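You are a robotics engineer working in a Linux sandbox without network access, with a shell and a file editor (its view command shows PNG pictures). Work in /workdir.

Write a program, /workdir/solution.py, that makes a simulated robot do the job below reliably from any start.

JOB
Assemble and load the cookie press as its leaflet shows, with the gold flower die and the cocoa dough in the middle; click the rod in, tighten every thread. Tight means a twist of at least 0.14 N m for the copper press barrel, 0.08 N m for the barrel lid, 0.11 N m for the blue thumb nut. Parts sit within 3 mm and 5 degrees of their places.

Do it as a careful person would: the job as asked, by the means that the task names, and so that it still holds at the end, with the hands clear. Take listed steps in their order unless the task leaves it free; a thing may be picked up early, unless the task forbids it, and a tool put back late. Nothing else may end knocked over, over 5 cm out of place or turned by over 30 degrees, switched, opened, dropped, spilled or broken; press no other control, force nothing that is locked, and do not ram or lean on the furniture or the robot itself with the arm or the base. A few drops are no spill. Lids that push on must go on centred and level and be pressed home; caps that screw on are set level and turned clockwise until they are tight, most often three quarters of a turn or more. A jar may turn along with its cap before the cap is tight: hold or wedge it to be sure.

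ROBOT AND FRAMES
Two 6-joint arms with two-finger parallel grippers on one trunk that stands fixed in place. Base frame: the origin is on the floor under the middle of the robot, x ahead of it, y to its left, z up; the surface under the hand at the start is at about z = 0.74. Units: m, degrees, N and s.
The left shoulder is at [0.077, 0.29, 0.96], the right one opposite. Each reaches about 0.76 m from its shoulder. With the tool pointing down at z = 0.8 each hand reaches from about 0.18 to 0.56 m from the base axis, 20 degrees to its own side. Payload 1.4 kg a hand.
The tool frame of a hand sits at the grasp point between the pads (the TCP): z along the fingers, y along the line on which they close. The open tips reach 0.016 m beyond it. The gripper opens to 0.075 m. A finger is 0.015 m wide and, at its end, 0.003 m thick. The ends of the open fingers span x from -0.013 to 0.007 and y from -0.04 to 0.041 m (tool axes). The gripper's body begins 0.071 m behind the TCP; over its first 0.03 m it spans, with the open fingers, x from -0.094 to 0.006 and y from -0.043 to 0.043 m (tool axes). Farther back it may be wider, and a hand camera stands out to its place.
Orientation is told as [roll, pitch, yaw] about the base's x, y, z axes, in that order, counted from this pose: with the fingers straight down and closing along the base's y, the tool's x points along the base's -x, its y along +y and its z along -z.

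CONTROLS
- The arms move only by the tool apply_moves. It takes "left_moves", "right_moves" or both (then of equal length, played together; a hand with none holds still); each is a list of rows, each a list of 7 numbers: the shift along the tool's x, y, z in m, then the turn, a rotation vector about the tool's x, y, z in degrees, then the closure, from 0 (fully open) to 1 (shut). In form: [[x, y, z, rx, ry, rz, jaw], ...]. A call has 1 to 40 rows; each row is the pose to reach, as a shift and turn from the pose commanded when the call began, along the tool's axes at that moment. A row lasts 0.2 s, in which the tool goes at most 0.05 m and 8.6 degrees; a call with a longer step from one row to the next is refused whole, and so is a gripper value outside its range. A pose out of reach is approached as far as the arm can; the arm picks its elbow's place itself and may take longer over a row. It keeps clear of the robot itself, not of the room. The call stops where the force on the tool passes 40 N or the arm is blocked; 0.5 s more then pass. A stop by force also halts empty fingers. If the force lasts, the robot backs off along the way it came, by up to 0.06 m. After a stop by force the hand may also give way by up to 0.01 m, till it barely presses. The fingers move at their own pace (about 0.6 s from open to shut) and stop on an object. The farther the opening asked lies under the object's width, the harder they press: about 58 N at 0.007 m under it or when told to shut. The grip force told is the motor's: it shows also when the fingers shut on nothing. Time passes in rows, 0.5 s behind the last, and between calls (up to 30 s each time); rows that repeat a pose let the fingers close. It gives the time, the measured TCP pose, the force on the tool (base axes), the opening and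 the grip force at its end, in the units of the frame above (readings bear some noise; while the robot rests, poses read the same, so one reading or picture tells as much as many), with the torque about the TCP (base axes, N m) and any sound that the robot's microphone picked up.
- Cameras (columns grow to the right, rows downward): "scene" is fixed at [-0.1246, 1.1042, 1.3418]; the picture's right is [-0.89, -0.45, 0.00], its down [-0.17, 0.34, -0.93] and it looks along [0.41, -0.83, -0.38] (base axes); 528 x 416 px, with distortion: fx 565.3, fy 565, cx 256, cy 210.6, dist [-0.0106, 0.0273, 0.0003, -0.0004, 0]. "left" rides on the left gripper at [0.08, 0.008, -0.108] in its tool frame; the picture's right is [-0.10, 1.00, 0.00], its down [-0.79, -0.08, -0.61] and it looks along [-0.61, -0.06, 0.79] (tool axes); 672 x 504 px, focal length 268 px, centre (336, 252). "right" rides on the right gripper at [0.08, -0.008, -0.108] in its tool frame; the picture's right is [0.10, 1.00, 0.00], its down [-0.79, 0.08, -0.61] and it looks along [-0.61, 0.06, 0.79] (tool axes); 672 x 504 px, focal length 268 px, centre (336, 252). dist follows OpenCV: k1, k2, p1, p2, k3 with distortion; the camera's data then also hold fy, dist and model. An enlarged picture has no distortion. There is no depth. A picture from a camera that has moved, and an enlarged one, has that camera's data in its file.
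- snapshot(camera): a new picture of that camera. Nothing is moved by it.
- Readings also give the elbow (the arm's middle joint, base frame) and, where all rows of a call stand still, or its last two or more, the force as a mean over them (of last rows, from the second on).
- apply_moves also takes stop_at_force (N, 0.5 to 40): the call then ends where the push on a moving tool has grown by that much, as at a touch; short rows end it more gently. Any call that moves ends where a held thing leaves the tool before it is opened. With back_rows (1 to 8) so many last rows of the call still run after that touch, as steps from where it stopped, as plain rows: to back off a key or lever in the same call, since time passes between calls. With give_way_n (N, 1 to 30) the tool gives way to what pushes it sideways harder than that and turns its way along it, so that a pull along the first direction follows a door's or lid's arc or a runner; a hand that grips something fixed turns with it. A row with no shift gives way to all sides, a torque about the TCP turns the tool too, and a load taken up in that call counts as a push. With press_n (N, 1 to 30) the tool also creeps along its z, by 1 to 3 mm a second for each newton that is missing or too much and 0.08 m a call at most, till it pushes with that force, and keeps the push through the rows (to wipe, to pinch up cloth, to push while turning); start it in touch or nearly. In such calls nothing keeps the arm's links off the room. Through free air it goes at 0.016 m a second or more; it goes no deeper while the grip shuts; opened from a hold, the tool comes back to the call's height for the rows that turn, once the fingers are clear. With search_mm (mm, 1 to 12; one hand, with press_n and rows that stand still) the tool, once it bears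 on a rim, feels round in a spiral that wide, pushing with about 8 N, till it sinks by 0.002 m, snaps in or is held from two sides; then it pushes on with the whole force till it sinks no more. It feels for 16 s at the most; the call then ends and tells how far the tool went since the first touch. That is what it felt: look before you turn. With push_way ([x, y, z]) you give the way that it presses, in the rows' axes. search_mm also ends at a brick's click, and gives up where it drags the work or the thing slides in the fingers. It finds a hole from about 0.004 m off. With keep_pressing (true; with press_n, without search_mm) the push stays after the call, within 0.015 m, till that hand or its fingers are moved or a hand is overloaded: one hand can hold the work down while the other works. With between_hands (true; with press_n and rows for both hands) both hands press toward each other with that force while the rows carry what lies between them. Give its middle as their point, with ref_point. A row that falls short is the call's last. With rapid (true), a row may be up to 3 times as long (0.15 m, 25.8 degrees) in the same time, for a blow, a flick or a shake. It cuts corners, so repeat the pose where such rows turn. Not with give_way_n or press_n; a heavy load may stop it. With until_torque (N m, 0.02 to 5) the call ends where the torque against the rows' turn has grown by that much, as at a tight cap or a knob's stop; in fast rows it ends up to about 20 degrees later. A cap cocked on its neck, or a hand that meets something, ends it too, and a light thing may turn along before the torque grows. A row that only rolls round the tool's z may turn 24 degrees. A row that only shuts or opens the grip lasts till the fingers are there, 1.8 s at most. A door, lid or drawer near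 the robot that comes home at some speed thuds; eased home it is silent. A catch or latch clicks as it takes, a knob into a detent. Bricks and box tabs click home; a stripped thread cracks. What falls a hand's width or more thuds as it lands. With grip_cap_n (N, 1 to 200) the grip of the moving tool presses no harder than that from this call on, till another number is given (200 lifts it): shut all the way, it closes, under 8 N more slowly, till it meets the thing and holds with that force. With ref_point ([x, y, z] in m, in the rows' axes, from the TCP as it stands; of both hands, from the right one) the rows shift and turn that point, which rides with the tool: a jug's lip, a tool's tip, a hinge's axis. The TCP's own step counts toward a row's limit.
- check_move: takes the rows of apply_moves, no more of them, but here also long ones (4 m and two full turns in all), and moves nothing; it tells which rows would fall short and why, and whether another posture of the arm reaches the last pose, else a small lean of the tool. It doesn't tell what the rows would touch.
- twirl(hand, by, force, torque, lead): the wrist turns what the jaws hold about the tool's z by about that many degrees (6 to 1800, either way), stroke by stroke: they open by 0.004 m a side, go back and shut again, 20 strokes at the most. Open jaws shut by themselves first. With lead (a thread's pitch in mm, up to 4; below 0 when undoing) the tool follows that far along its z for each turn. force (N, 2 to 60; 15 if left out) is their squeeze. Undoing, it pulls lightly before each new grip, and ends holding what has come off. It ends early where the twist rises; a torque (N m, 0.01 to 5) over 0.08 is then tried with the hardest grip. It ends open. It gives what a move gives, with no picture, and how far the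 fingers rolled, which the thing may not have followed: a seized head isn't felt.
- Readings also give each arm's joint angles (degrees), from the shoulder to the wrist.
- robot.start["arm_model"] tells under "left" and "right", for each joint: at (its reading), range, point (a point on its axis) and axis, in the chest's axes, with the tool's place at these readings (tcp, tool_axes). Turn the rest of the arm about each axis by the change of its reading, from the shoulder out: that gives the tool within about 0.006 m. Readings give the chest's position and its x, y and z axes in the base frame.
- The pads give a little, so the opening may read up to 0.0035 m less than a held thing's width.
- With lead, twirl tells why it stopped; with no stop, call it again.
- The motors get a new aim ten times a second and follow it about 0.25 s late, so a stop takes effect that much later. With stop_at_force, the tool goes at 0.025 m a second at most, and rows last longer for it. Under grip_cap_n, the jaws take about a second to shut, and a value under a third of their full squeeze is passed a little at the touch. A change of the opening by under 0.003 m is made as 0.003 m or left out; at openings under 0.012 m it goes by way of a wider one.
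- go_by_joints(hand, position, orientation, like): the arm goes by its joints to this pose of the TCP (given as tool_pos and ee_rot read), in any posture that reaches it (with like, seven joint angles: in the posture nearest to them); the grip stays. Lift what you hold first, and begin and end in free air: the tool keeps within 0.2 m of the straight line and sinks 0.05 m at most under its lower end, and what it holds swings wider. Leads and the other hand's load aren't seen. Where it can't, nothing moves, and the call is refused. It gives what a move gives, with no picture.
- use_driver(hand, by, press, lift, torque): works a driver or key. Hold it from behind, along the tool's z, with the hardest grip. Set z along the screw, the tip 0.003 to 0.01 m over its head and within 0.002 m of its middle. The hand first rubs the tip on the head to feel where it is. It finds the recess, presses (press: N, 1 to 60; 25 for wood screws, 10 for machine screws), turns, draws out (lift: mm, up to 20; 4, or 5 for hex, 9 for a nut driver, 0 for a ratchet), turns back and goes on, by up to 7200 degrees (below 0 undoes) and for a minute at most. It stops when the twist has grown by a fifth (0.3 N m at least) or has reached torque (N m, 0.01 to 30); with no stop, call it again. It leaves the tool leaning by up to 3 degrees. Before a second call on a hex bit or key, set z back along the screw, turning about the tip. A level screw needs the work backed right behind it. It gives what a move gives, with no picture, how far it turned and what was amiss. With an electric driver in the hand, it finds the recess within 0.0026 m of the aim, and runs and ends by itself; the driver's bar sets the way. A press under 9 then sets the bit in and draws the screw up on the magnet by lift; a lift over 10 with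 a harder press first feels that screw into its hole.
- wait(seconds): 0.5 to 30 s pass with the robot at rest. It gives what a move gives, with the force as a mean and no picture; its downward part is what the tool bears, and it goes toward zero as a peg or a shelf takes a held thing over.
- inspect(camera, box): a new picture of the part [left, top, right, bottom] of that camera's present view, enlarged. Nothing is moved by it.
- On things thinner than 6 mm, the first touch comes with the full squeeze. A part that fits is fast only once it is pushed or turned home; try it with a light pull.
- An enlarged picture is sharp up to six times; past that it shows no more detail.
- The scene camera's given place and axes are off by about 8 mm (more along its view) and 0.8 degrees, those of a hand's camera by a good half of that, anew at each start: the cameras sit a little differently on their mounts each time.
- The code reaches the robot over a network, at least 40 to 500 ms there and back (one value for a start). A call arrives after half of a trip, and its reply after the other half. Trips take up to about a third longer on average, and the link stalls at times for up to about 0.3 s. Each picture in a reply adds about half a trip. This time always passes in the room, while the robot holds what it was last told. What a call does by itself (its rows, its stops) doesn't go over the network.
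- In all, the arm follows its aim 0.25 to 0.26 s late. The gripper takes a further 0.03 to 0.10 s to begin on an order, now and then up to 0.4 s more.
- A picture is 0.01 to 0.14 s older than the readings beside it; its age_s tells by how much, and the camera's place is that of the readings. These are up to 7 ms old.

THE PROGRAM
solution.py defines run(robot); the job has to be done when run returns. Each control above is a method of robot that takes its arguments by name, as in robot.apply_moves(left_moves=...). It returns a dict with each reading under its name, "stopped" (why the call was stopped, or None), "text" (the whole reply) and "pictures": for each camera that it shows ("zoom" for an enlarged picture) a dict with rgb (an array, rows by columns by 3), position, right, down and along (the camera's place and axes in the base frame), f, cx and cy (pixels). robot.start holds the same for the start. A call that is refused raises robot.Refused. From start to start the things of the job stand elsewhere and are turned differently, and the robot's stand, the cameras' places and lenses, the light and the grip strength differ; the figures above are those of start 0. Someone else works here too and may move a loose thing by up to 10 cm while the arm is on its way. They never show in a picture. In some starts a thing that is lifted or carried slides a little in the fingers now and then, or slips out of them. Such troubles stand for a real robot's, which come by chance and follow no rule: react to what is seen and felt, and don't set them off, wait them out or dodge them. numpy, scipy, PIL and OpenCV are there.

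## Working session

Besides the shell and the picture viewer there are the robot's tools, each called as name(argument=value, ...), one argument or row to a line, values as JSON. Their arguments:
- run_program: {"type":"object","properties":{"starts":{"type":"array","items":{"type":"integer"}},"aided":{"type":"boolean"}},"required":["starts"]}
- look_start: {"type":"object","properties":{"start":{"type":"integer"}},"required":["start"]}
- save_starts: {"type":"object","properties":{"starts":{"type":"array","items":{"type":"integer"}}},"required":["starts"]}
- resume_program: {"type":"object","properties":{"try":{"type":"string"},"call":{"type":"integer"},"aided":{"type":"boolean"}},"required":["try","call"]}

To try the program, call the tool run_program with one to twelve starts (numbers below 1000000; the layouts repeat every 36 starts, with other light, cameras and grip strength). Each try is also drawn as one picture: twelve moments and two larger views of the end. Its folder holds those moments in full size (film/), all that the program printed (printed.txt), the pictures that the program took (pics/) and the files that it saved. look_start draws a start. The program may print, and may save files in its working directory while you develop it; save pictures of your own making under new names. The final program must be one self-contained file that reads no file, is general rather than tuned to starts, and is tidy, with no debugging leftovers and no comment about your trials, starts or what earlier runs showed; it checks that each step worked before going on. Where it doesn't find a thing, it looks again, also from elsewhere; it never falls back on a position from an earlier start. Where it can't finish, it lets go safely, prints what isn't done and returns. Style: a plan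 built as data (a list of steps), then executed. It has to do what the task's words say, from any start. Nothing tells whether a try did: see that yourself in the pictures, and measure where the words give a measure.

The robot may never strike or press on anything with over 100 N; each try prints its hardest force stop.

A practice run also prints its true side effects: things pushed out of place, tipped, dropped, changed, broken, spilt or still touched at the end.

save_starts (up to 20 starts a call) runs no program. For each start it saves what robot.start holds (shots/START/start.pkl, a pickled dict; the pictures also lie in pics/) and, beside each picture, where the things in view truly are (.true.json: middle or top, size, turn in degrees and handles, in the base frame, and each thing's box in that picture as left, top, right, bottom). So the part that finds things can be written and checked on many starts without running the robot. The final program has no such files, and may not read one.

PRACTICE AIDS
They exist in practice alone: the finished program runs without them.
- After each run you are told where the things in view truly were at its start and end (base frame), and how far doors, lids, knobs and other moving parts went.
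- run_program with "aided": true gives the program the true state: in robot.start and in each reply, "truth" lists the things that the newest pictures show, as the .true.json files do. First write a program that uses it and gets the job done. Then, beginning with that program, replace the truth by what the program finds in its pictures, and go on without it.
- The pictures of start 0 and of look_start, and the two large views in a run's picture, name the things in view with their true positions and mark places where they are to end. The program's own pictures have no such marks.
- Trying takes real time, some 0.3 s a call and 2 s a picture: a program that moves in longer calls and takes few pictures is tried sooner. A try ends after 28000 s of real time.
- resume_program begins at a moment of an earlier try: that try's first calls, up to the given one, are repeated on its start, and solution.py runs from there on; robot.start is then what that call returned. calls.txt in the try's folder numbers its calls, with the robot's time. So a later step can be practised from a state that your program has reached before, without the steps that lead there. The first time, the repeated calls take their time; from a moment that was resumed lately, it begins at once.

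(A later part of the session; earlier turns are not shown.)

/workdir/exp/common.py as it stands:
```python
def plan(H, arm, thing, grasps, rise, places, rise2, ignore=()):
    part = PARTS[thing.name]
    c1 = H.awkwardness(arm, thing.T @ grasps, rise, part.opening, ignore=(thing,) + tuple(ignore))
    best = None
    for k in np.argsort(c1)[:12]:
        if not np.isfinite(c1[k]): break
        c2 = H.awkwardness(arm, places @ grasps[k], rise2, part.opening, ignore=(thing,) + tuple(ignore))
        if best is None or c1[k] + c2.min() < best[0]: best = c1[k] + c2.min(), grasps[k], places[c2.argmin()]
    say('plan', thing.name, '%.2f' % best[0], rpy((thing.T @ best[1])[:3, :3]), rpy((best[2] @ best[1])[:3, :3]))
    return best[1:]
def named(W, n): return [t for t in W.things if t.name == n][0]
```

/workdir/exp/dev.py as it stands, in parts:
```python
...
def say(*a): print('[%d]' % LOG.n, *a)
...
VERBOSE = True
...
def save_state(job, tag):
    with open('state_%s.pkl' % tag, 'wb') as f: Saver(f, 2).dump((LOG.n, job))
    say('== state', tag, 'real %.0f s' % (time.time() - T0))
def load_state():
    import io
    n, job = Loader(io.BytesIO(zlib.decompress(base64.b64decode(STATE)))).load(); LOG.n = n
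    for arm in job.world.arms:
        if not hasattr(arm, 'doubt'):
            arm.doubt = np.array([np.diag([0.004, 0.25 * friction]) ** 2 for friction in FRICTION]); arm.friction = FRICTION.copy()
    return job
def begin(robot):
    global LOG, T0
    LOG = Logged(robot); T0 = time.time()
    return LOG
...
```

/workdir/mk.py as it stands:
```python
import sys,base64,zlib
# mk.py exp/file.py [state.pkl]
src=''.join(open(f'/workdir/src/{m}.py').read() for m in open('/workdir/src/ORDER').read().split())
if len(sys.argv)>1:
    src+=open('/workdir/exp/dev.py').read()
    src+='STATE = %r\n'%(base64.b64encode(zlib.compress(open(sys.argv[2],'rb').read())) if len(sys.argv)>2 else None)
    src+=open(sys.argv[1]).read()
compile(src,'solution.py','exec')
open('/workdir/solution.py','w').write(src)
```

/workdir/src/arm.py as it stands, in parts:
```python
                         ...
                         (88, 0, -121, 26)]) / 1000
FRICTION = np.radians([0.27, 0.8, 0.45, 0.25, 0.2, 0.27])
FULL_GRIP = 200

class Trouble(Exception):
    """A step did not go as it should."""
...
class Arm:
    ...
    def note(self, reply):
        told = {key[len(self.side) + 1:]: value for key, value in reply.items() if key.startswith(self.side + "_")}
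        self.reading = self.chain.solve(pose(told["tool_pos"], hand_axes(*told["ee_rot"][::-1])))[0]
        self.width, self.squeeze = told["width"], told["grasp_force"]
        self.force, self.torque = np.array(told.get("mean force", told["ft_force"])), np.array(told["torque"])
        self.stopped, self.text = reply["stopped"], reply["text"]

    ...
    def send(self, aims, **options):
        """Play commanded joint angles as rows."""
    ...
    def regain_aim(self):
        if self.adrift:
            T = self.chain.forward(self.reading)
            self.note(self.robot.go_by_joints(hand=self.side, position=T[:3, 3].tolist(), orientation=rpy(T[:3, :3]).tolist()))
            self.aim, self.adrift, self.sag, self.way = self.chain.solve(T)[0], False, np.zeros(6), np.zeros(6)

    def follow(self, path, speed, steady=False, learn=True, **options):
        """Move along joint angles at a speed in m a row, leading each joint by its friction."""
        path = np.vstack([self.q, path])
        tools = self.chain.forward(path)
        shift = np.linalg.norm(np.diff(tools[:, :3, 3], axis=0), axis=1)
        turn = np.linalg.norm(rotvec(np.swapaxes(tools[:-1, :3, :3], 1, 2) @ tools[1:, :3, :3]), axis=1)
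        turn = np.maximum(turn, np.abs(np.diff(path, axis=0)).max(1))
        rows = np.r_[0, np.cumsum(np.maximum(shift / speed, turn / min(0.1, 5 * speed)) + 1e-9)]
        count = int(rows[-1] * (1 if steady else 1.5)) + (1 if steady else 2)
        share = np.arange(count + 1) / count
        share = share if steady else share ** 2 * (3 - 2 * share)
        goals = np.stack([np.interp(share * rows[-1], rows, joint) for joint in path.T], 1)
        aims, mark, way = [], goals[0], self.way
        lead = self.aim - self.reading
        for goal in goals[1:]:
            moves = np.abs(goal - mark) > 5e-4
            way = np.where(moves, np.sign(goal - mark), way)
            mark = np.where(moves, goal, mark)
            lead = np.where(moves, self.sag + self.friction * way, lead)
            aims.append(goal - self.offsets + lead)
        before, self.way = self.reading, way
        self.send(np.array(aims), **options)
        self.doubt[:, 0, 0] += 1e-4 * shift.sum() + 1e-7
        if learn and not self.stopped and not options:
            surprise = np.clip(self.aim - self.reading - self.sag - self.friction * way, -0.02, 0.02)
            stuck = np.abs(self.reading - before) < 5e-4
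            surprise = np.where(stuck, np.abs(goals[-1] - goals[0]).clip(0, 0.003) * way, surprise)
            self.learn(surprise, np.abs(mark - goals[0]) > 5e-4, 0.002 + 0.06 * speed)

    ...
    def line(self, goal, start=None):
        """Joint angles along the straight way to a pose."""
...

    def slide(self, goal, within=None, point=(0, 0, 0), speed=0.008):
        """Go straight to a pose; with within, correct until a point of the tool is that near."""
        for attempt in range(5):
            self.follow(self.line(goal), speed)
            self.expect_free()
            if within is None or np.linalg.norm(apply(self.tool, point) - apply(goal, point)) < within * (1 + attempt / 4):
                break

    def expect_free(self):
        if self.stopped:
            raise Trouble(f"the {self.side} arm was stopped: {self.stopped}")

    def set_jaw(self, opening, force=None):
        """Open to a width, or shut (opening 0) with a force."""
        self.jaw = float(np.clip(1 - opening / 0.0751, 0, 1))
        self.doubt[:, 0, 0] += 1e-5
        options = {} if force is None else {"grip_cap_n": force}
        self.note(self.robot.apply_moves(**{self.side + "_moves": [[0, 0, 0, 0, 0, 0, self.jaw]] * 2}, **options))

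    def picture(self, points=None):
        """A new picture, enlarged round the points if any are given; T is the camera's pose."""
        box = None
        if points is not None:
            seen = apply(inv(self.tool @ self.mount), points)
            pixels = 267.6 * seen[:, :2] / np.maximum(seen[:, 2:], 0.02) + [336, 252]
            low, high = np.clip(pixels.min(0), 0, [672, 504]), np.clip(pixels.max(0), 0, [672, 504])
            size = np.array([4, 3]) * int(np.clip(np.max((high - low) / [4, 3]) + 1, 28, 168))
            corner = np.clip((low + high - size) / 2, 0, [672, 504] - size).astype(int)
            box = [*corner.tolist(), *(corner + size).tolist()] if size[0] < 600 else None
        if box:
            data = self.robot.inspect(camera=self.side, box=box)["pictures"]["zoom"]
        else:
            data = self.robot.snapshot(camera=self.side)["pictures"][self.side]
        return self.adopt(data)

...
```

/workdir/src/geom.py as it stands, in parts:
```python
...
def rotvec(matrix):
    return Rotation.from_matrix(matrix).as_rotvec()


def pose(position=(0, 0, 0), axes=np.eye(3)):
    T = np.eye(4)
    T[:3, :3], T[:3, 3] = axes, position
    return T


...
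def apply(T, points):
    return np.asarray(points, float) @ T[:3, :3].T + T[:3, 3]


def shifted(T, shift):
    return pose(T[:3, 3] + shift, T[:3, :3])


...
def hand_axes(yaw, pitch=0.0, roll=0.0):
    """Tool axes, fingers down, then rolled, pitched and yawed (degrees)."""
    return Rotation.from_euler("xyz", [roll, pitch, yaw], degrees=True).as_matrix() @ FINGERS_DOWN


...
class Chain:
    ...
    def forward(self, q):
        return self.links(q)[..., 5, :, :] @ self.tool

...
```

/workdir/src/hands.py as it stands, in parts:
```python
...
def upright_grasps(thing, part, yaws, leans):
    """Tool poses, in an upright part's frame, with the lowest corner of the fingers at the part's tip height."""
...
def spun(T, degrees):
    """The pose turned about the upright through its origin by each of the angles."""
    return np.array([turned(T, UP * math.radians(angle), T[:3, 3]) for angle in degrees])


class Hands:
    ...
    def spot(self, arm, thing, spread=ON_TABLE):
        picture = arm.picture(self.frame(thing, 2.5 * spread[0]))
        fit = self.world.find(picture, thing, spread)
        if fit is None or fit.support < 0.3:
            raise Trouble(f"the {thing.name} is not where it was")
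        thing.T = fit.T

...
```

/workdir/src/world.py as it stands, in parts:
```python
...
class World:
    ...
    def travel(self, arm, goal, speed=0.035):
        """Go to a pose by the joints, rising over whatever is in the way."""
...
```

```bash
cd /workdir && cat > solution.py <<'E'
def run(robot):
    def jaw(w, n=2, **kw):
        return robot.apply_moves(left_moves=[[0,0,0,0,0,0,1-w/75.1]]*n, **kw)
    for cap, w0, w, n in ((200, 45, 38.6, 7), (200, 45, 38.2, 7), (200, 42.5, 38.2, 7), (200, 54, 38.2, 5), (2, 45, 38.2, 6), (2, 45, 37.7, 5), (1, 45, 37.2, 4), (1, 45, 36.5, 3), (1, 45, 30, 3), (1, 45, 0, 3), (2, 45, 0, 3)):
        out = []
        for k in range(n):
            a = jaw(w0, grip_cap_n=cap); r = jaw(w); out.append('%.1f>%.1f/%.1f' % (a['left_width'] * 1000, r['left_width'] * 1000, r['left_grasp_force']))
            if 'crash' in r['text']: print(cap, w0, w, out, 'CRASH'); return
        print(cap, w0, w, *out)
E
```

```text
(no output)
```

resume_program(
  try="021_start0",
  call=205,
)

```text
start 0: the program ran to its end; ended at 417 s after 8 calls; force stops 0; side effects: cp dough1 broken; picture: runs/024_start0/film.png
truly, at the start (base frame, m): cookie press foot middle [0.433, 0.132, 0.756], turned 97.0 degrees; flower die middle [0.393, 0.33, 0.763], turned -88.0 degrees; honey dough round middle [0.402, -0.089, 0.759], turned -92.0 degrees; cocoa dough round middle [0.342, -0.051, 0.759], turned -92.0 degrees; honey dough round middle [0.34, -0.122, 0.759], turned -92.0 degrees; press piston middle [0.25, 0.153, 0.753], turned 9.0 degrees; press handle middle [0.322, 0.085, 0.746], turned 58.0 degrees; copper press barrel middle [0.524, 0.199, 0.765], turned -90.0 degrees; piston rod middle [0.506, -0.034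, 0.795], turned -83.0 degrees; barrel lid middle [0.543, 0.08, 0.751], turned -148.0 degrees; blue thumb nut middle [0.255, 0.093, 0.748], turned -69.0 degrees; dough plate middle [0.362, -0.088, 0.746], turned -92.0 degrees; star die middle [0.313, 0.327, 0.763], turned -88.0 degrees; rod holder middle [0.506, -0.034, 0.756], turned -83.0 degrees; die holder middle [0.393, 0.33, 0.75], turned -88.0 degrees; ribbon die middle [0.473, 0.334, 0.763], turned -88.0 degrees
truly, at the end (base frame, m): cookie press foot middle [0.347, 0.194, 0.756], turned 37.0 degrees; honey dough round middle [-10.75, -0.3, -59.985], turned -92.0 degrees; cocoa dough round middle [0.342, -0.051, 0.759], turned -92.0 degrees; honey dough round middle [0.34, -0.122, 0.759], turned -92.0 degrees; press piston middle [0.25, 0.153, 0.753], turned 9.0 degrees; press handle middle [0.322, 0.085, 0.746], turned 58.0 degrees; copper press barrel middle [0.347, 0.194, 0.82], turned -165.0 degrees; piston rod middle [0.506, -0.034, 0.795], turned -83.0 degrees; barrel lid middle [0.543, 0.08, 0.751], turned -148.0 degrees; blue thumb nut middle [0.255, 0.093, 0.748], turned -69.0 degrees; dough plate middle [0.361, -0.088, 0.746], turned -92.0 degrees; rod holder middle [0.506, -0.034, 0.756], turned -83.0 degrees; cookie press leaflet middle [0.75, 0.137, 0.873], turned -85.0 degrees; die holder middle [0.393, 0.33, 0.75], turned -88.0 degrees; star die middle [0.313, 0.327, 0.763], turned -88.0 degrees; ribbon die middle [0.473, 0.334, 0.763], turned -88.0 degrees
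200 45 38.6 ['44.4>38.9/1.7', '44.8>38.9/0.7', '44.8>38.9/0.7', '45.1>39.2/0.0'] CRASH
```

```bash
cd /workdir && cat > solution.py <<'E'
def run(robot):
    def jaw(w, n=2, side='left', dz=0, **kw):
        return robot.apply_moves(**{side + '_moves': [[0,0,dz,0,0,0,1-w/75.1]]*n}, **kw)
    for cap in (1, 2, 3.5, 7):
        t = jaw(60, side='right', grip_cap_n=200)['t']; out = []
        r = jaw(0, 1, side='right', dz=0.002, grip_cap_n=cap); out.append('%.1f:%.1f/%.1f' % (r['t'] - t, r['right_width'] * 1000, r['right_grasp_force']))
        for k in range(3):
            r = robot.wait(seconds=0.5); out.append('%.1f:%.1f/%.1f' % (r['t'] - t, r['right_width'] * 1000, r['right_grasp_force']))
        r = jaw(0, 1, side='right', dz=-0.002); out.append('%.1f:%.1f/%.1f' % (r['t'] - t, r['right_width'] * 1000, r['right_grasp_force']))
        print('air', cap, *out)
    for cap, w0, w, n in ((1, 39.6, 0, 5), (2, 39.6, 0, 5), (1, 41, 0, 5), (1, 45, 0, 5), (2, 45, 0, 5), (3, 39.6, 0, 5)):
        out = []
        for k in range(n):
            jaw(46, grip_cap_n=200); a = jaw(w0); r = jaw(w, 1, grip_cap_n=cap); out.append('%.1f>%.1f/%.1f(%.1fs)' % (a['left_width'] * 1000, r['left_width'] * 1000, r['left_grasp_force'], r['t'] - a['t']))
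            if 'crash' in r['text'] + a['text']: print(cap, w0, w, out, 'CRASH', 'crash' in a['text']); return
        print(cap, w0, w, *out)
E
```

```text
(no output)
```

resume_program(
  try="021_start0",
  call=205,
)

```text
start 0: the program ran to its end; ended at 434 s after 27 calls; force stops 0; side effects: cp dough1 broken; picture: runs/025_start0/film.png
truly, at the start (base frame, m): cookie press foot middle [0.433, 0.132, 0.756], turned 97.0 degrees; flower die middle [0.393, 0.33, 0.763], turned -88.0 degrees; honey dough round middle [0.402, -0.089, 0.759], turned -92.0 degrees; cocoa dough round middle [0.342, -0.051, 0.759], turned -92.0 degrees; honey dough round middle [0.34, -0.122, 0.759], turned -92.0 degrees; press piston middle [0.25, 0.153, 0.753], turned 9.0 degrees; press handle middle [0.322, 0.085, 0.746], turned 58.0 degrees; copper press barrel middle [0.524, 0.199, 0.765], turned -90.0 degrees; piston rod middle [0.506, -0.034, 0.795], turned -83.0 degrees; barrel lid middle [0.543, 0.08, 0.751], turned -148.0 degrees; blue thumb nut middle [0.255, 0.093, 0.748], turned -69.0 degrees; dough plate middle [0.362, -0.088, 0.746], turned -92.0 degrees; star die middle [0.313, 0.327, 0.763], turned -88.0 degrees; rod holder middle [0.506, -0.034, 0.756], turned -83.0 degrees; die holder middle [0.393, 0.33, 0.75], turned -88.0 degrees; ribbon die middle [0.473, 0.334, 0.763], turned -88.0 degrees
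truly, at the end (base frame, m): cookie press foot middle [0.347, 0.194, 0.756], turned 37.0 degrees; honey dough round middle [-10.75, -0.3, -59.985], turned -92.0 degrees; cocoa dough round middle [0.342, -0.051, 0.759], turned -92.0 degrees; honey dough round middle [0.34, -0.122, 0.759], turned -92.0 degrees; press piston middle [0.25, 0.153, 0.753], turned 9.0 degrees; press handle middle [0.322, 0.085, 0.746], turned 58.0 degrees; copper press barrel middle [0.347, 0.194, 0.82], turned -165.0 degrees; piston rod middle [0.506, -0.034, 0.795], turned -83.0 degrees; barrel lid middle [0.543, 0.08, 0.751], turned -148.0 degrees; blue thumb nut middle [0.255, 0.093, 0.748], turned -69.0 degrees; dough plate middle [0.362, -0.088, 0.746], turned -92.0 degrees; rod holder middle [0.506, -0.034, 0.756], turned -83.0 degrees; cookie press leaflet middle [0.75, 0.137, 0.873], turned -85.0 degrees; die holder middle [0.393, 0.33, 0.75], turned -88.0 degrees; star die middle [0.313, 0.327, 0.763], turned -88.0 degrees; ribbon die middle [0.473, 0.334, 0.763], turned -88.0 degrees
air 1 0.9:50.0/0.1 2.0:32.6/0.0 3.2:17.0/0.0 4.3:0.0/11.2 5.2:0.0/11.4
air 2 1.4:43.7/0.2 2.5:25.5/0.0 3.7:5.6/0.0 4.8:0.0/17.8 5.7:0.0/17.6
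air 3.5 0.9:50.3/0.0 2.1:32.6/0.1 3.2:14.4/0.1 4.3:0.0/0.1 5.2:0.0/0.1
air 7 0.9:50.0/0.1 2.0:32.2/0.0 3.2:17.0/0.1 4.3:0.0/8.8 5.2:0.0/8.6
1 39.6 0 ['39.2>0.0/1.1(3.1s)'] CRASH False
```

```bash
cd /workdir && cat > solution.py <<'E'
def run(robot):
    def jaw(w, n=1, **kw):
        rows = [[0,0,0,0,0,0,1-w/75.1]]*n
        r = robot.apply_moves(left_moves=rows, right_moves=rows, **kw)
        return r['left_width'] * 1000, r['right_width'] * 1000, r['t']
    for cap, w0, ws in ((200, 45, [38.6] * 12), (200, 42, [38.6] * 12), (200, 55, [38.6] * 8), (2, 45, [38.6] * 12), (200, 45, [39.6 - 0.2 * k for k in range(14)]), (2, 45, [39.6 - 0.2 * k for k in range(14)])):
        out = []
        for w in ws:
            a = jaw(w0, grip_cap_n=200); b = jaw(w, grip_cap_n=cap); out.append((a[0], b[0], a[1], b[1], b[2] - a[2]))
        print(cap, w0, ws[0], ws[-1])
        for k in range(5): print('   ', *['%.1f' % o[k] for o in out])
    jaw(45, grip_cap_n=200)
    print([('%.1f' % w, '%.1f %.1f' % jaw(w)[:2]) for w in [45 - 0.5 * k for k in range(1, 16)]])
E
```

```text
(no output)
```

run_program(
  starts=[0],
)

```text
start 0: the program ran to its end; ended at 173 s after 160 calls; force stops 0; side effects: none; picture: runs/026_start0/film.png
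truly, at the start (base frame, m): cookie press foot middle [0.433, 0.132, 0.756], turned 97.0 degrees; flower die middle [0.393, 0.33, 0.763], turned -88.0 degrees; honey dough round middle [0.402, -0.089, 0.759], turned -92.0 degrees; cocoa dough round middle [0.342, -0.051, 0.759], turned -92.0 degrees; honey dough round middle [0.34, -0.122, 0.759], turned -92.0 degrees; press piston middle [0.25, 0.153, 0.753], turned 9.0 degrees; press handle middle [0.322, 0.085, 0.746], turned 58.0 degrees; copper press barrel middle [0.524, 0.199, 0.765], turned -90.0 degrees; piston rod middle [0.506, -0.034, 0.795], turned -83.0 degrees; barrel lid middle [0.543, 0.08, 0.751], turned -148.0 degrees; blue thumb nut middle [0.255, 0.093, 0.748], turned -69.0 degrees; dough plate middle [0.362, -0.088, 0.746], turned -92.0 degrees; star die middle [0.313, 0.327, 0.763], turned -88.0 degrees; rod holder middle [0.506, -0.034, 0.756], turned -83.0 degrees; die holder middle [0.393, 0.33, 0.75], turned -88.0 degrees; ribbon die middle [0.473, 0.334, 0.763], turned -88.0 degrees
truly, at the end (base frame, m): cookie press foot middle [0.433, 0.132, 0.756], turned 97.0 degrees; flower die middle [0.393, 0.33, 0.763], turned -88.0 degrees; honey dough round middle [0.402, -0.089, 0.759], turned -92.0 degrees; cocoa dough round middle [0.342, -0.051, 0.759], turned -92.0 degrees; honey dough round middle [0.34, -0.122, 0.759], turned -92.0 degrees; press piston middle [0.25, 0.153, 0.753], turned 9.0 degrees; press handle middle [0.322, 0.085, 0.746], turned 58.0 degrees; copper press barrel middle [0.524, 0.199, 0.765], turned -90.0 degrees; piston rod middle [0.506, -0.034, 0.795], turned -83.0 degrees; barrel lid middle [0.543, 0.08, 0.751], turned -148.0 degrees; blue thumb nut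 middle [0.255, 0.093, 0.748], turned -69.0 degrees; dough plate middle [0.362, -0.088, 0.746], turned -92.0 degrees; star die middle [0.313, 0.327, 0.763], turned -88.0 degrees; rod holder middle [0.506, -0.034, 0.756], turned -83.0 degrees; die holder middle [0.393, 0.33, 0.75], turned -88.0 degrees; ribbon die middle [0.473, 0.334, 0.763], turned -88.0 degrees
200 45 38.6 38.6
    45.1 45.1 45.1 45.1 45.1 45.1 45.1 45.1 45.1 45.1 45.1 45.1
    38.9 38.9 38.9 38.9 38.9 38.9 38.9 38.9 38.9 38.9 38.9 38.9
    45.1 45.1 45.1 45.1 45.1 45.1 45.1 45.1 45.1 45.1 45.1 45.1
    38.9 38.9 38.9 38.9 38.9 38.9 38.9 38.9 38.9 38.9 38.9 38.9
    1.1 1.1 1.1 1.5 1.0 0.8 1.0 1.0 1.0 1.0 1.1 1.1
200 42 38.6 38.6
    42.2 42.2 42.2 42.2 42.2 42.2 42.2 42.2 42.2 42.2 42.2 42.2
    38.9 38.9 38.9 38.9 38.9 38.9 38.9 38.9 38.9 38.9 38.9 38.9
    42.2 42.2 42.2 42.2 42.2 42.2 42.2 42.2 42.2 42.2 42.2 42.2
    38.9 38.9 38.9 38.9 38.9 38.9 38.9 38.9 38.9 38.9 38.9 38.9
    1.4 1.3 1.3 1.4 0.9 1.3 1.4 1.4 0.8 1.3 1.4 1.3
200 55 38.6 38.6
    55.1 55.1 55.1 55.1 55.1 55.1 55.1 55.1
    38.9 38.9 38.9 38.9 38.9 38.9 38.9 38.9
    55.1 55.1 55.1 55.1 55.1 55.1 55.1 55.1
    38.9 38.9 38.9 38.9 38.9 38.9 38.9 38.9
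    1.0 1.1 1.1 1.1 1.1 1.1 1.1 1.1
2 45 38.6 38.6
    45.1 45.1 45.1 45.1 45.1 45.1 45.1 45.1 45.1 45.1 45.1 45.1
    38.1 38.1 38.1 38.9 38.1 38.1 38.1 38.9 38.9 38.9 38.1 38.1
    45.1 45.1 45.1 45.1 45.1 45.1 45.1 45.1 45.1 45.1 45.1 45.1
    38.9 38.1 38.9 38.1 38.1 38.9 38.9 38.1 38.1 38.9 38.9 38.1
    0.8 1.0 1.1 1.1 1.3 1.1 1.1 1.2 1.0 1.0 1.0 1.1
200 45 39.6 37.0
    45.1 45.1 45.1 45.1 45.1 45.1 45.1 45.1 45.1 45.1 45.1 45.1 45.1 45.1
    40.0 38.9 38.9 38.9 38.9 38.9 38.1 38.1 38.1 38.1 38.1 37.0 37.0 37.0
    45.1 45.1 45.1 45.1 45.1 45.1 45.1 45.1 45.1 45.1 45.1 45.1 45.1 45.1
    40.0 38.9 38.9 38.9 38.9 38.9 38.1 38.1 38.1 38.1 38.1 37.0 37.0 37.0
    1.2 1.1 1.1 1.1 1.1 1.0 1.0 1.0 1.0 1.1 1.1 1.3 1.1 1.1
2 45 39.6 37.0
    45.1 45.1 45.1 45.1 45.1 45.1 45.1 45.1 45.1 45.1 45.1 45.1 45.1 45.1
    38.9 38.1 38.9 38.9 38.1 38.1 38.1 38.1 38.1 38.1 38.1 35.9 35.2 35.2
    45.1 45.1 45.1 45.1 45.1 45.1 45.1 45.1 45.1 45.1 45.1 45.1 45.1 45.1
    38.1 38.9 38.9 38.9 38.9 38.9 38.9 38.9 38.1 35.9 38.1 35.9 35.9 35.9
    1.0 1.0 1.0 1.1 1.1 1.1 1.1 1.1 1.0 1.4 1.0 1.0 1.1 1.3
[('44.5', '45.1 45.1'), ('44.0', '45.1 45.1'), ('43.5', '45.1 45.1'), ('43.0', '42.2 42.2'), ('42.5', '42.2 42.2'), ('42.0', '42.2 42.2'), ('41.5', '42.2 42.2'), ('41.0', '42.2 42.2'), ('40.5', '42.2 42.2'), ('40.0', '38.9 38.9'), ('39.5', '38.9 38.9'), ('39.0', '38.9 38.9'), ('38.5', '38.9 38.9'), ('38.0', '38.9 38.9'), ('37.5', '38.9 38.9')]
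```

```bash
cd /workdir && cat > solution.py <<'E'
import numpy as np
def run(robot):
    def jaw(w, n=2, dz=0, **kw):
        rows = [[0,0,dz,0,0,0,1-w/75.1]]*n
        r = robot.apply_moves(left_moves=rows, **kw)
        return r
    jaw(46, dz=-0.02); jaw(46, dz=-0.02); p0 = np.array(jaw(46)['left_tool_pos'])
    def show(rs): print(*['%.0f:%.1f,%.1f,%.1f' % (r['t'], *(1000 * (np.array(r['left_tool_pos']) - p0))) for r in rs], sep='  ')
    show([jaw(w) for w in [40, 46] * 10])
    jaw(46, dz=-0.002); jaw(46, dz=0.002)
    show([jaw(46) for k in range(10)])
    show([jaw(w) for w in [40, 46] * 5])
    jaw(46, dz=-0.002); jaw(46, dz=0.002)
    show([robot.wait(seconds=1) for k in range(8)])
    show([jaw(w) for w in [40, 46] * 5])
    jaw(46, dz=-0.002); jaw(46, dz=0.002)
    show([jaw(w, 1) for w in [40, 46] * 8])
E
```

```text
(no output)
```

resume_program(
  try="021_start0",
  call=205,
)

```text
start 0: the program ran to its end; ended at 501 s after 83 calls; force stops 0; side effects: none; picture: runs/027_start0/film.png
truly, at the start (base frame, m): cookie press foot middle [0.433, 0.132, 0.756], turned 97.0 degrees; flower die middle [0.393, 0.33, 0.763], turned -88.0 degrees; honey dough round middle [0.402, -0.089, 0.759], turned -92.0 degrees; cocoa dough round middle [0.342, -0.051, 0.759], turned -92.0 degrees; honey dough round middle [0.34, -0.122, 0.759], turned -92.0 degrees; press piston middle [0.25, 0.153, 0.753], turned 9.0 degrees; press handle middle [0.322, 0.085, 0.746], turned 58.0 degrees; copper press barrel middle [0.524, 0.199, 0.765], turned -90.0 degrees; piston rod middle [0.506, -0.034, 0.795], turned -83.0 degrees; barrel lid middle [0.543, 0.08, 0.751], turned -148.0 degrees; blue thumb nut middle [0.255, 0.093, 0.748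], turned -69.0 degrees; dough plate middle [0.362, -0.088, 0.746], turned -92.0 degrees; star die middle [0.313, 0.327, 0.763], turned -88.0 degrees; rod holder middle [0.506, -0.034, 0.756], turned -83.0 degrees; die holder middle [0.393, 0.33, 0.75], turned -88.0 degrees; ribbon die middle [0.473, 0.334, 0.763], turned -88.0 degrees
truly, at the end (base frame, m): cookie press foot middle [0.347, 0.194, 0.756], turned 37.0 degrees; honey dough round middle [0.402, -0.089, 0.759], turned -92.0 degrees; cocoa dough round middle [0.342, -0.051, 0.759], turned -92.0 degrees; honey dough round middle [0.34, -0.122, 0.759], turned -92.0 degrees; press piston middle [0.25, 0.153, 0.753], turned 9.0 degrees; press handle middle [0.322, 0.085, 0.746], turned 58.0 degrees; copper press barrel middle [0.347, 0.194, 0.82], turned -165.0 degrees; piston rod middle [0.506, -0.034, 0.795], turned -83.0 degrees; barrel lid middle [0.543, 0.08, 0.751], turned -148.0 degrees; blue thumb nut middle [0.255, 0.093, 0.748], turned -69.0 degrees; dough plate middle [0.362, -0.088, 0.746], turned -92.0 degrees; rod holder middle [0.506, -0.034, 0.756], turned -83.0 degrees; cookie press leaflet middle [0.75, 0.137, 0.873], turned -85.0 degrees; die holder middle [0.393, 0.33, 0.75], turned -88.0 degrees; star die middle [0.313, 0.327, 0.763], turned -88.0 degrees; ribbon die middle [0.473, 0.334, 0.763], turned -88.0 degrees
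406:-0.4,1.1,0.3  407:-0.9,1.4,1.0  409:-0.4,1.4,0.9  410:-0.3,1.4,0.6  411:-0.3,1.4,0.6  412:-0.2,1.5,0.6  414:-0.2,1.5,0.6  415:-0.2,1.5,0.6  416:-0.2,1.5,0.6  417:-0.2,1.5,0.6  419:-0.2,1.4,0.6  420:-0.2,1.4,0.6  421:-0.2,1.4,0.6  422:-0.2,1.4,0.6  424:-0.2,1.4,0.6  425:-0.2,1.4,0.6  426:-0.2,1.4,0.6  427:-0.2,1.4,0.6  428:-0.2,1.4,0.6  430:-0.2,1.4,0.6
433:1.4,-0.2,5.8  434:1.4,-0.2,5.7  435:1.4,-0.1,5.7  436:1.4,-0.1,5.7  437:1.3,-0.1,5.7  438:1.3,-0.1,5.7  440:1.3,-0.1,5.6  440:1.3,-0.1,5.6  442:1.3,-0.1,5.6  443:1.3,0.0,5.6
444:0.9,0.2,6.1  445:1.8,-0.2,4.2  446:1.7,-0.4,6.5  448:1.6,-0.3,6.5  449:1.5,-0.4,6.5  450:1.5,-0.3,6.5  451:1.4,-0.4,6.5  452:2.2,-1.2,7.5  454:2.2,-1.2,7.3  455:2.2,-1.1,7.3
459:1.0,-0.6,5.2  460:1.0,-0.6,5.3  462:1.0,-0.7,5.3  464:1.0,-0.7,5.3  465:1.0,-0.7,5.3  467:1.0,-0.7,5.3  468:1.0,-0.7,5.3  470:1.0,-0.7,5.3
471:1.9,-0.7,8.2  473:1.7,-0.7,8.4  474:1.7,-0.7,8.4  475:1.7,-0.7,8.4  477:1.7,-0.7,8.4  478:1.7,-0.7,8.4  479:1.7,-0.7,8.4  480:1.7,-0.7,8.4  481:1.7,-0.7,8.4  483:1.7,-0.7,8.4
486:1.6,-0.7,8.3  487:1.5,-0.9,8.2  488:1.6,-0.8,8.3  489:1.6,-0.7,8.2  490:1.6,-0.7,8.0  491:1.5,-0.7,8.2  492:1.6,-0.7,8.1  493:1.6,-0.5,7.9  494:1.5,-0.7,8.1  495:1.5,-0.7,8.0  496:1.5,-0.6,8.0  497:1.2,-0.9,8.0  498:1.3,-0.8,8.0  499:1.4,-0.7,7.9  500:1.4,-0.6,7.9  501:1.4,-0.6,7.9
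```

```bash
cd /workdir
cat exp/common.py > exp/m8.py; cat >> exp/m8.py <<'E'
def run(robot):
    robot = begin(robot); H = load_state(); W = H.world; arm = W.left
    arm.set_jaw(0.066); arm.slide(shifted(arm.tool, 0.05 * UP)); arm.regain_aim()
    W.travel(arm, pose([0.40, 0.15, 0.93], hand_axes(-20)))
    q0 = arm.reading.copy(); rng = np.random.default_rng(1); data = []
    for k in range(240):
        mode = k % 3
        way = np.where(np.abs(arm.reading - q0) > 0.015, np.sign(q0 - arm.reading), rng.choice([-1, 1], 6)) * (rng.random(6) < 0.5)
        lead = way * (FRICTION * rng.uniform(0.5, 1.5, 6) + rng.uniform(0, 0.005, 6))
        q = arm.reading.copy(); out = q + lead; back = q + way * np.maximum(np.abs(lead) - FRICTION, 0)
        arm.send(np.array([[out], [out, back], [out, out, back]][mode]))
        data.append((mode, q, lead, arm.reading.copy()))
    pickle.dump((data, arm.chain.forward(q0), q0), open('pulse.pkl', 'wb'))
E
python3 mk.py exp/m8.py runs/020_start0/state_tight.pkl && echo ok
```

```text
ok
```

resume_program(
  try="020_start0",
  call=194,
)

```text
start 0: the program ran to its end; ended at 648 s after 244 calls; force stops 0; side effects: none; picture: runs/028_start0/film.png
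truly, at the start (base frame, m): cookie press foot middle [0.433, 0.132, 0.756], turned 97.0 degrees; flower die middle [0.393, 0.33, 0.763], turned -88.0 degrees; honey dough round middle [0.402, -0.089, 0.759], turned -92.0 degrees; cocoa dough round middle [0.342, -0.051, 0.759], turned -92.0 degrees; honey dough round middle [0.34, -0.122, 0.759], turned -92.0 degrees; press piston middle [0.25, 0.153, 0.753], turned 9.0 degrees; press handle middle [0.322, 0.085, 0.746], turned 58.0 degrees; copper press barrel middle [0.524, 0.199, 0.765], turned -90.0 degrees; piston rod middle [0.506, -0.034, 0.795], turned -83.0 degrees; barrel lid middle [0.543, 0.08, 0.751], turned -148.0 degrees; blue thumb nut middle [0.255, 0.093, 0.748], turned -69.0 degrees; dough plate middle [0.362, -0.088, 0.746], turned -92.0 degrees; star die middle [0.313, 0.327, 0.763], turned -88.0 degrees; rod holder middle [0.506, -0.034, 0.756], turned -83.0 degrees; die holder middle [0.393, 0.33, 0.75], turned -88.0 degrees; ribbon die middle [0.473, 0.334, 0.763], turned -88.0 degrees
truly, at the end (base frame, m): cookie press foot middle [0.347, 0.194, 0.756], turned 37.0 degrees; honey dough round middle [0.402, -0.089, 0.759], turned -92.0 degrees; cocoa dough round middle [0.342, -0.051, 0.759], turned -92.0 degrees; honey dough round middle [0.34, -0.122, 0.759], turned -92.0 degrees; press piston middle [0.25, 0.153, 0.753], turned 9.0 degrees; press handle middle [0.322, 0.085, 0.746], turned 58.0 degrees; copper press barrel middle [0.347, 0.194, 0.82], turned -165.0 degrees; piston rod middle [0.506, -0.034, 0.795], turned -83.0 degrees; barrel lid middle [0.543, 0.08, 0.751], turned -148.0 degrees; blue thumb nut middle [0.255, 0.093, 0.748], turned -69.0 degrees; star die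 middle [0.313, 0.327, 0.763], turned -88.0 degrees; die holder middle [0.393, 0.33, 0.75], turned -88.0 degrees; ribbon die middle [0.473, 0.334, 0.763], turned -88.0 degrees; rod holder middle [0.506, -0.034, 0.756], turned -83.0 degrees; dough plate middle [0.362, -0.088, 0.746], turned -92.0 degrees; cookie press leaflet middle [0.75, 0.137, 0.873], turned -85.0 degrees
```

```bash
cd /workdir && cat > t14.py <<'E'
from dv import *
data,T,q0=pickle.load(open('runs/028_start0/pulse.pkl','rb'))
m=np.array([d[0] for d in data]); lead=np.degrees([d[2] for d in data]); dq=np.degrees([d[3]-d[1] for d in data])
img=np.full((3*260,6*260,3),255,np.uint8)
for mode in range(3):
    for j in range(6):
        k=m==mode; s=1.6 if j in(1,2) else 0.8
        ox,oy=j*260+130,mode*260+130
        cv2.line(img,(ox-125,oy),(ox+125,oy),(200,200,200)); cv2.line(img,(ox,oy-125),(ox,oy+125),(200,200,200))
        for a,b in zip(lead[k,j],dq[k,j]): cv2.circle(img,(int(ox+a/s*125),int(oy-b/s*125)),2,(200,0,0),-1)
        cv2.putText(img,'m%d j%d +-%.1f'%(mode,j+1,s),(ox-125,oy-110),0,0.5,(0,0,0))
    k=m==mode; z=lead[k]==0
    print(mode,'idle sd',np.array([np.sqrt(np.mean(dq[k][z[:,j],j]**2)) for j in range(6)]),'idle mean',np.array([np.mean(dq[k][z[:,j],j]) for j in range(6)]))
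Image.fromarray(img).save('v/a.png')
E
python3 t14.py
```

```text
0 idle sd [0.08 0.05 0.19 0.13 0.05 0.06] idle mean [ 0.01  0.    0.04  0.02 -0.01  0.01]
1 idle sd [0.07 0.06 0.15 0.14 0.06 0.06] idle mean [ 0.02  0.01  0.03  0.01  0.02 -0.  ]
2 idle sd [0.05 0.06 0.11 0.13 0.04 0.05] idle mean [0.01 0.01 0.03 0.02 0.01 0.02]
```

View /workdir/v/a.png

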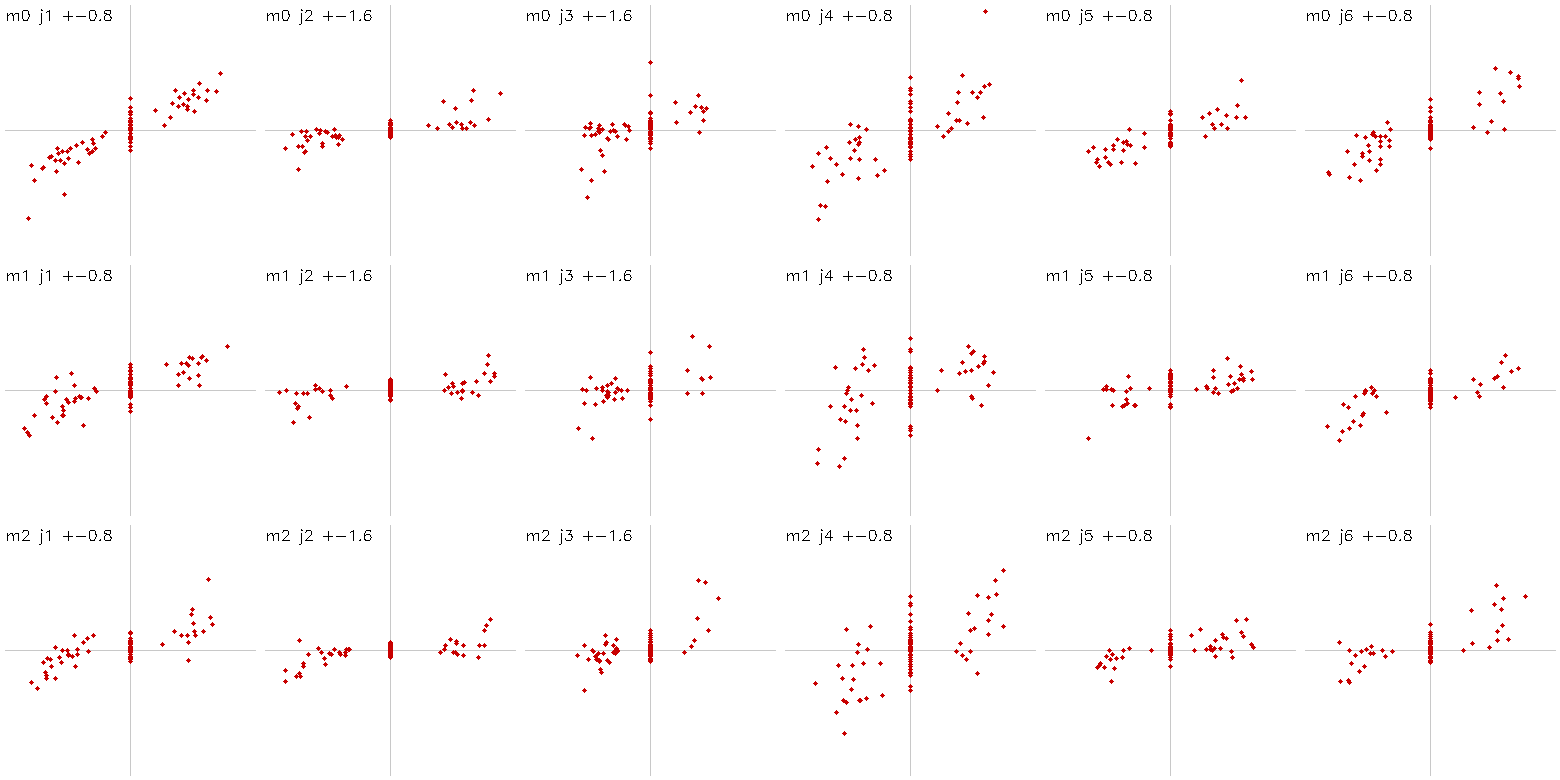

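```bash
cd /workdir && python3 - <<'E'
s=open('src/arm.py').read()
s=s.replace('''FRICTION = np.radians([0.27, 0.8, 0.45, 0.25, 0.2, 0.27])
''','''FRICTION = np.radians([0.2, 0.8, 0.5, 0.2, 0.22, 0.22])
SCATTER = np.radians([0.06, 0.17, 0.3, 0.13, 0.05, 0.1])
''')
a=s.index('        aims, mark, way = [], goals[0], self.way'); b=s.index('        self.send(np.array(aims), **options)')
s=s[:a]+'''        aims, mark, way = [], goals[0], np.zeros(6)
        for goal in goals[1:]:
            moves = np.abs(goal - mark) > 5e-4
            way, mark = np.where(moves, np.sign(goal - mark), way), np.where(moves, goal, mark)
            aims.append(goal - self.offsets + self.sag + self.friction * way)
        before, self.way = self.reading, way
'''+s[b:]
a=s.index('    def slide('); b=s.index('    def expect_free')
s=s[:a]+'''    def slide(self, goal, within=None, point=(0, 0, 0), speed=0.008):
        """Go straight to a pose; with within, correct until a point of the tool is that near."""
        if gap(self.tool, goal)[0] > 0.004 or gap(self.tool, goal)[1] > 1.5:
            self.follow(self.line(goal), speed)
            self.expect_free()
        for attempt in range(8 if within else 0):
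            if np.linalg.norm(self.miss(goal, point)) < within * (1 + attempt / 6):
                break
            self.nudge(goal, point)

    def miss(self, goal, point, q=None):
        """How far a point of the tool is from where it should be, with the tool's turn counted as a length."""
        tool = self.chain.forward(self.q if q is None else q)
        return np.r_[apply(goal, point) - apply(tool, point), 0.04 * rotvec(goal[:3, :3] @ tool[:3, :3].T)]

    def nudge(self, goal, point):
        """Correct a small miss with the joints that do it with the least scatter."""
        miss = self.miss(goal, point)
        J = np.array([(miss - self.miss(goal, point, self.q + 1e-4 * joint)) / 1e-4 for joint in np.eye(6)]).T
        choices = []
        for used in np.array(list(np.ndindex((2,) * 6))[1:]):
            step = np.linalg.lstsq(J * used, miss, rcond=1e-6)[0] * used
            choices.append((np.sum((J @ step - miss) ** 2) + np.sum((J * SCATTER * used) ** 2), step))
        self.follow([self.q + min(choices, key=lambda choice: choice[0])[1]], 0.01, steady=True)
        self.expect_free()

'''+s[b:]
a=s.index('    def set_jaw'); b=s.index('    def picture')
s=s[:a]+'''    def relax(self):
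        """Aim each joint at where it is, so that it rests in the middle of its friction."""
        if self.way.any():
            self.way = np.zeros(6)
            self.send(np.array([self.reading + self.sag]))

    def set_jaw(self, opening, force=None):
        """Open to a width, or shut (opening 0) with a force."""
        self.relax()
        self.jaw = float(np.clip(1 - opening / 0.0751, 0, 1))
        self.doubt[:, 0, 0] += 1e-5
        self.send(np.array([self.aim] * 2), **({} if force is None else {"grip_cap_n": force}))

'''+s[b:]
open('src/arm.py','w').write(s)
E
cat exp/common.py > exp/m9.py; cat >> exp/m9.py <<'E'
def run(robot):
    robot = begin(robot); H = load_state(); W = H.world; arm = W.left; global VERBOSE
    press = named(W, 'foot'); b = named(W, 'barrel'); arm.friction = FRICTION.copy()
    arm.set_jaw(0.066, 200); arm.slide(shifted(arm.tool, 0.03 * UP)); arm.regain_aim()
    W.things.remove(b); press.body.append((BARREL, pose([0, 0, 0.0238]))); press.T = pose([0.351, 0.188, 0.74])
    H.spot(arm, press)
    h = [t for t in W.things if t.name == 'honey']; part = PARTS['honey']
    save_state(H, 'free')
    for thing in h + [named(W, 'cocoa')]:
        G, D = plan(H, arm, thing, upright_grasps(thing, part, range(0, 360, 15), (0, 10, 20)), 0.035, spun(shifted(press.T, 0.14 * UP), range(0, 360, 15)), 0.01, ignore=())
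        arm.jaw = 1 - 52 / 75.1
        W.travel(arm, shifted(thing.T @ G, 0.035 * UP)); H.spot(arm, thing)
        out = []
        for k in range(10):
            n = LOG.n; arm.slide(thing.T @ G, within=0.001, point=(0, 0, 0.012)); n = LOG.n - n
            arm.set_jaw(0.043); p0 = arm.tool[:3, 3]; w = arm.width
            arm.set_jaw(0.0382); crash = 'crash' in arm.text
            say(n, 'miss', (p0 - (thing.T @ G)[:3, 3]) * 1000, 'drift', (arm.tool[:3, 3] - p0) * 1000, '%.1f>%.1f/%.1f' % (w * 1000, arm.width * 1000, arm.squeeze), crash or '')
            arm.set_jaw(0.05); arm.slide(shifted(thing.T @ G, (0.035 if crash or k == 9 else 0.015) * UP))
            if crash: break
E
python3 mk.py exp/m9.py runs/020_start0/state_tight.pkl && echo ok
```

```text
ok
```

resume_program(
  try="020_start0",
  call=194,
)

```text
start 0: the program ran to its end; ended at 528 s after 117 calls; force stops 0; side effects: cp dough1 broken; cp dough2 broken; picture: runs/029_start0/film.png
truly, at the start (base frame, m): cookie press foot middle [0.433, 0.132, 0.756], turned 97.0 degrees; flower die middle [0.393, 0.33, 0.763], turned -88.0 degrees; honey dough round middle [0.402, -0.089, 0.759], turned -92.0 degrees; cocoa dough round middle [0.342, -0.051, 0.759], turned -92.0 degrees; honey dough round middle [0.34, -0.122, 0.759], turned -92.0 degrees; press piston middle [0.25, 0.153, 0.753], turned 9.0 degrees; press handle middle [0.322, 0.085, 0.746], turned 58.0 degrees; copper press barrel middle [0.524, 0.199, 0.765], turned -90.0 degrees; piston rod middle [0.506, -0.034, 0.795], turned -83.0 degrees; barrel lid middle [0.543, 0.08, 0.751], turned -148.0 degrees; blue thumb nut middle [0.255, 0.093, 0.748], turned -69.0 degrees; dough plate middle [0.362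, -0.088, 0.746], turned -92.0 degrees; star die middle [0.313, 0.327, 0.763], turned -88.0 degrees; rod holder middle [0.506, -0.034, 0.756], turned -83.0 degrees; die holder middle [0.393, 0.33, 0.75], turned -88.0 degrees; ribbon die middle [0.473, 0.334, 0.763], turned -88.0 degrees
truly, at the end (base frame, m): cookie press foot middle [0.347, 0.194, 0.756], turned 37.0 degrees; honey dough round middle [-10.75, -0.3, -59.985], turned -92.0 degrees; cocoa dough round middle [-10.75, 0.7, -59.985], turned -92.0 degrees; honey dough round middle [0.338, -0.122, 0.759], turned -95.0 degrees; press piston middle [0.25, 0.153, 0.753], turned 9.0 degrees; press handle middle [0.322, 0.085, 0.746], turned 58.0 degrees; copper press barrel middle [0.347, 0.194, 0.82], turned -165.0 degrees; piston rod middle [0.506, -0.034, 0.795], turned -83.0 degrees; barrel lid middle [0.543, 0.08, 0.751], turned -148.0 degrees; blue thumb nut middle [0.255, 0.093, 0.748], turned -69.0 degrees; dough plate middle [0.362, -0.088, 0.746], turned -92.0 degrees; rod holder middle [0.506, -0.034, 0.756], turned -83.0 degrees; star die middle [0.313, 0.327, 0.763], turned -88.0 degrees; die holder middle [0.393, 0.33, 0.75], turned -88.0 degrees; ribbon die middle [0.473, 0.334, 0.763], turned -88.0 degrees; cookie press leaflet middle [0.75, 0.137, 0.873], turned -85.0 degrees
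[198]   find foot sup 0.84 seen 912 shift [-0.06 -1.    1.69] turn [-0.13  0.64 -0.  ]
[198] == state free real 3 s
[198] plan honey 4.02 [  0. -10. -47.] [  0.36  -9.45 -15.06]
[200]   find honey sup 0.43 seen 259 shift [-2.44 -0.28  2.42] turn [-0.06  0.11 -0.  ]
[204] 1 miss [ 2.59 -0.89  0.35] drift [ 0.3  -0.4   0.31] 43.3>38.9/0.1 True
[206] plan honey 3.88 [  0. -10. -62.] [  0.2   -9.38 -15.03]
[208]   find honey sup 0.44 seen 258 shift [-1.53 -0.45  3.5 ] turn [-0.01  0.01  0.  ]
[216] 5 miss [ 0.49 -0.86 -1.4 ] drift [ 0.1  0.  -0. ] 42.5>38.1/2.4 
[225] 4 miss [-1.84  1.5   1.09] drift [0.1 0.  0.3] 43.3>38.5/1.0 
[232] 2 miss [ 0.23 -0.52 -1.09] drift [-0.69  0.8   0.2 ] 43.3>38.5/0.1 
[241] 4 miss [ 1.17  0.35 -0.67] drift [0. 0. 0.] 43.3>38.5/0.3 
[248] 2 miss [ 1.16  0.27 -0.37] drift [0. 0. 0.] 43.3>38.5/0.1 
[261] 8 miss [ 2.47 -2.43  3.74] drift [-0.09  0.09 -1.4 ] 43.3>38.5/0.1 
[267] 1 miss [-0.02  1.43  1.73] drift [0. 0. 0.] 43.3>38.5/0.1 
[280] 8 miss [ 2.95 -4.06  5.61] drift [-0.38  0.48 -2.11] 43.3>38.5/0.1 
[287] 2 miss [ 1.91 -1.5   1.72] drift [0.   0.   0.01] 43.3>38.5/0.1 
[295] 3 miss [-0.89 -0.49  0.92] drift [-0.1   0.09  0.2 ] 43.3>38.5/0.2 
[297] plan cocoa 3.66 [  0.   0. -47.] [  0.36   0.55 -15.  ]
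[299]   find cocoa sup 0.45 seen 259 shift [ 0.77 -0.09  2.34] turn [-0.27  0.17  0.  ]
[309] 7 miss [ 0.78 -1.14  0.89] drift [ 0.1  0.1 -0. ] 43.3>38.9/0.1 True
```

```bash
cd /workdir; cat exp/common.py > exp/m10.py; cat >> exp/m10.py <<'E'
def run(robot):
    robot = begin(robot); H = load_state(); W = H.world; arm = W.left; global VERBOSE; VERBOSE = False
    press = named(W, 'foot')
    h = [t for t in W.things if t.name == 'honey']; part = PARTS['honey']
    def jaws(*ws):
        rows = [[0, 0, 0, 0, 0, 0, 1 - w / 75.1] for w in ws]; arm.jaw = rows[-1][-1]
        p0 = arm.tool[:3, 3]; arm.note(robot.apply_moves(left_moves=rows))
        out.append('%.1f/%.1f%s' % (arm.width * 1000, arm.squeeze, '~%.1f' % (np.linalg.norm(arm.tool[:3, 3] - p0) * 1000) if np.linalg.norm(arm.tool[:3, 3] - p0) > 0.0005 else ''))
        if 'crash' in arm.text: out.append('CRASH'); raise Trouble()
        return arm.width * 1000
    for thing in h + [named(W, 'cocoa')]:
        G, D = plan(H, arm, thing, upright_grasps(thing, part, range(0, 360, 15), (0, 10, 20)), 0.035, spun(shifted(press.T, 0.14 * UP), range(0, 360, 15)), 0.01, ignore=())
        arm.jaw = 1 - 52 / 75.1
        W.travel(arm, shifted(thing.T @ G, 0.035 * UP)); H.spot(arm, thing)
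        arm.slide(thing.T @ G, within=0.001, point=(0, 0, 0.012)); arm.relax()
        try:
            out = []; w = jaws(46); w = jaws(w - 3); w = jaws(w - 3); w = jaws(w + 6, w + 2, w - 1); w = jaws(w + 6, w + 2, w - 1); say('centre', *out)
            for up in (3, 6):
                out = []
                for k in range(12): w = jaws(w + up, w - 1)
                say('step', up + 1, *out)
            out = []
            for k in range(6):
                jaws(46); arm.slide(shifted(arm.tool, arm.tool[:3, 1] * 0.0015 * (-1) ** k), within=0.0008); arm.relax(); jaws(w - 0.5)
            say('offset', *out)
        except Trouble: say('died', *out)
        arm.set_jaw(0.05); arm.slide(shifted(thing.T @ G, 0.035 * UP))
E
python3 mk.py exp/m10.py runs/029_start0/state_free.pkl && echo ok
```

```text
ok
```

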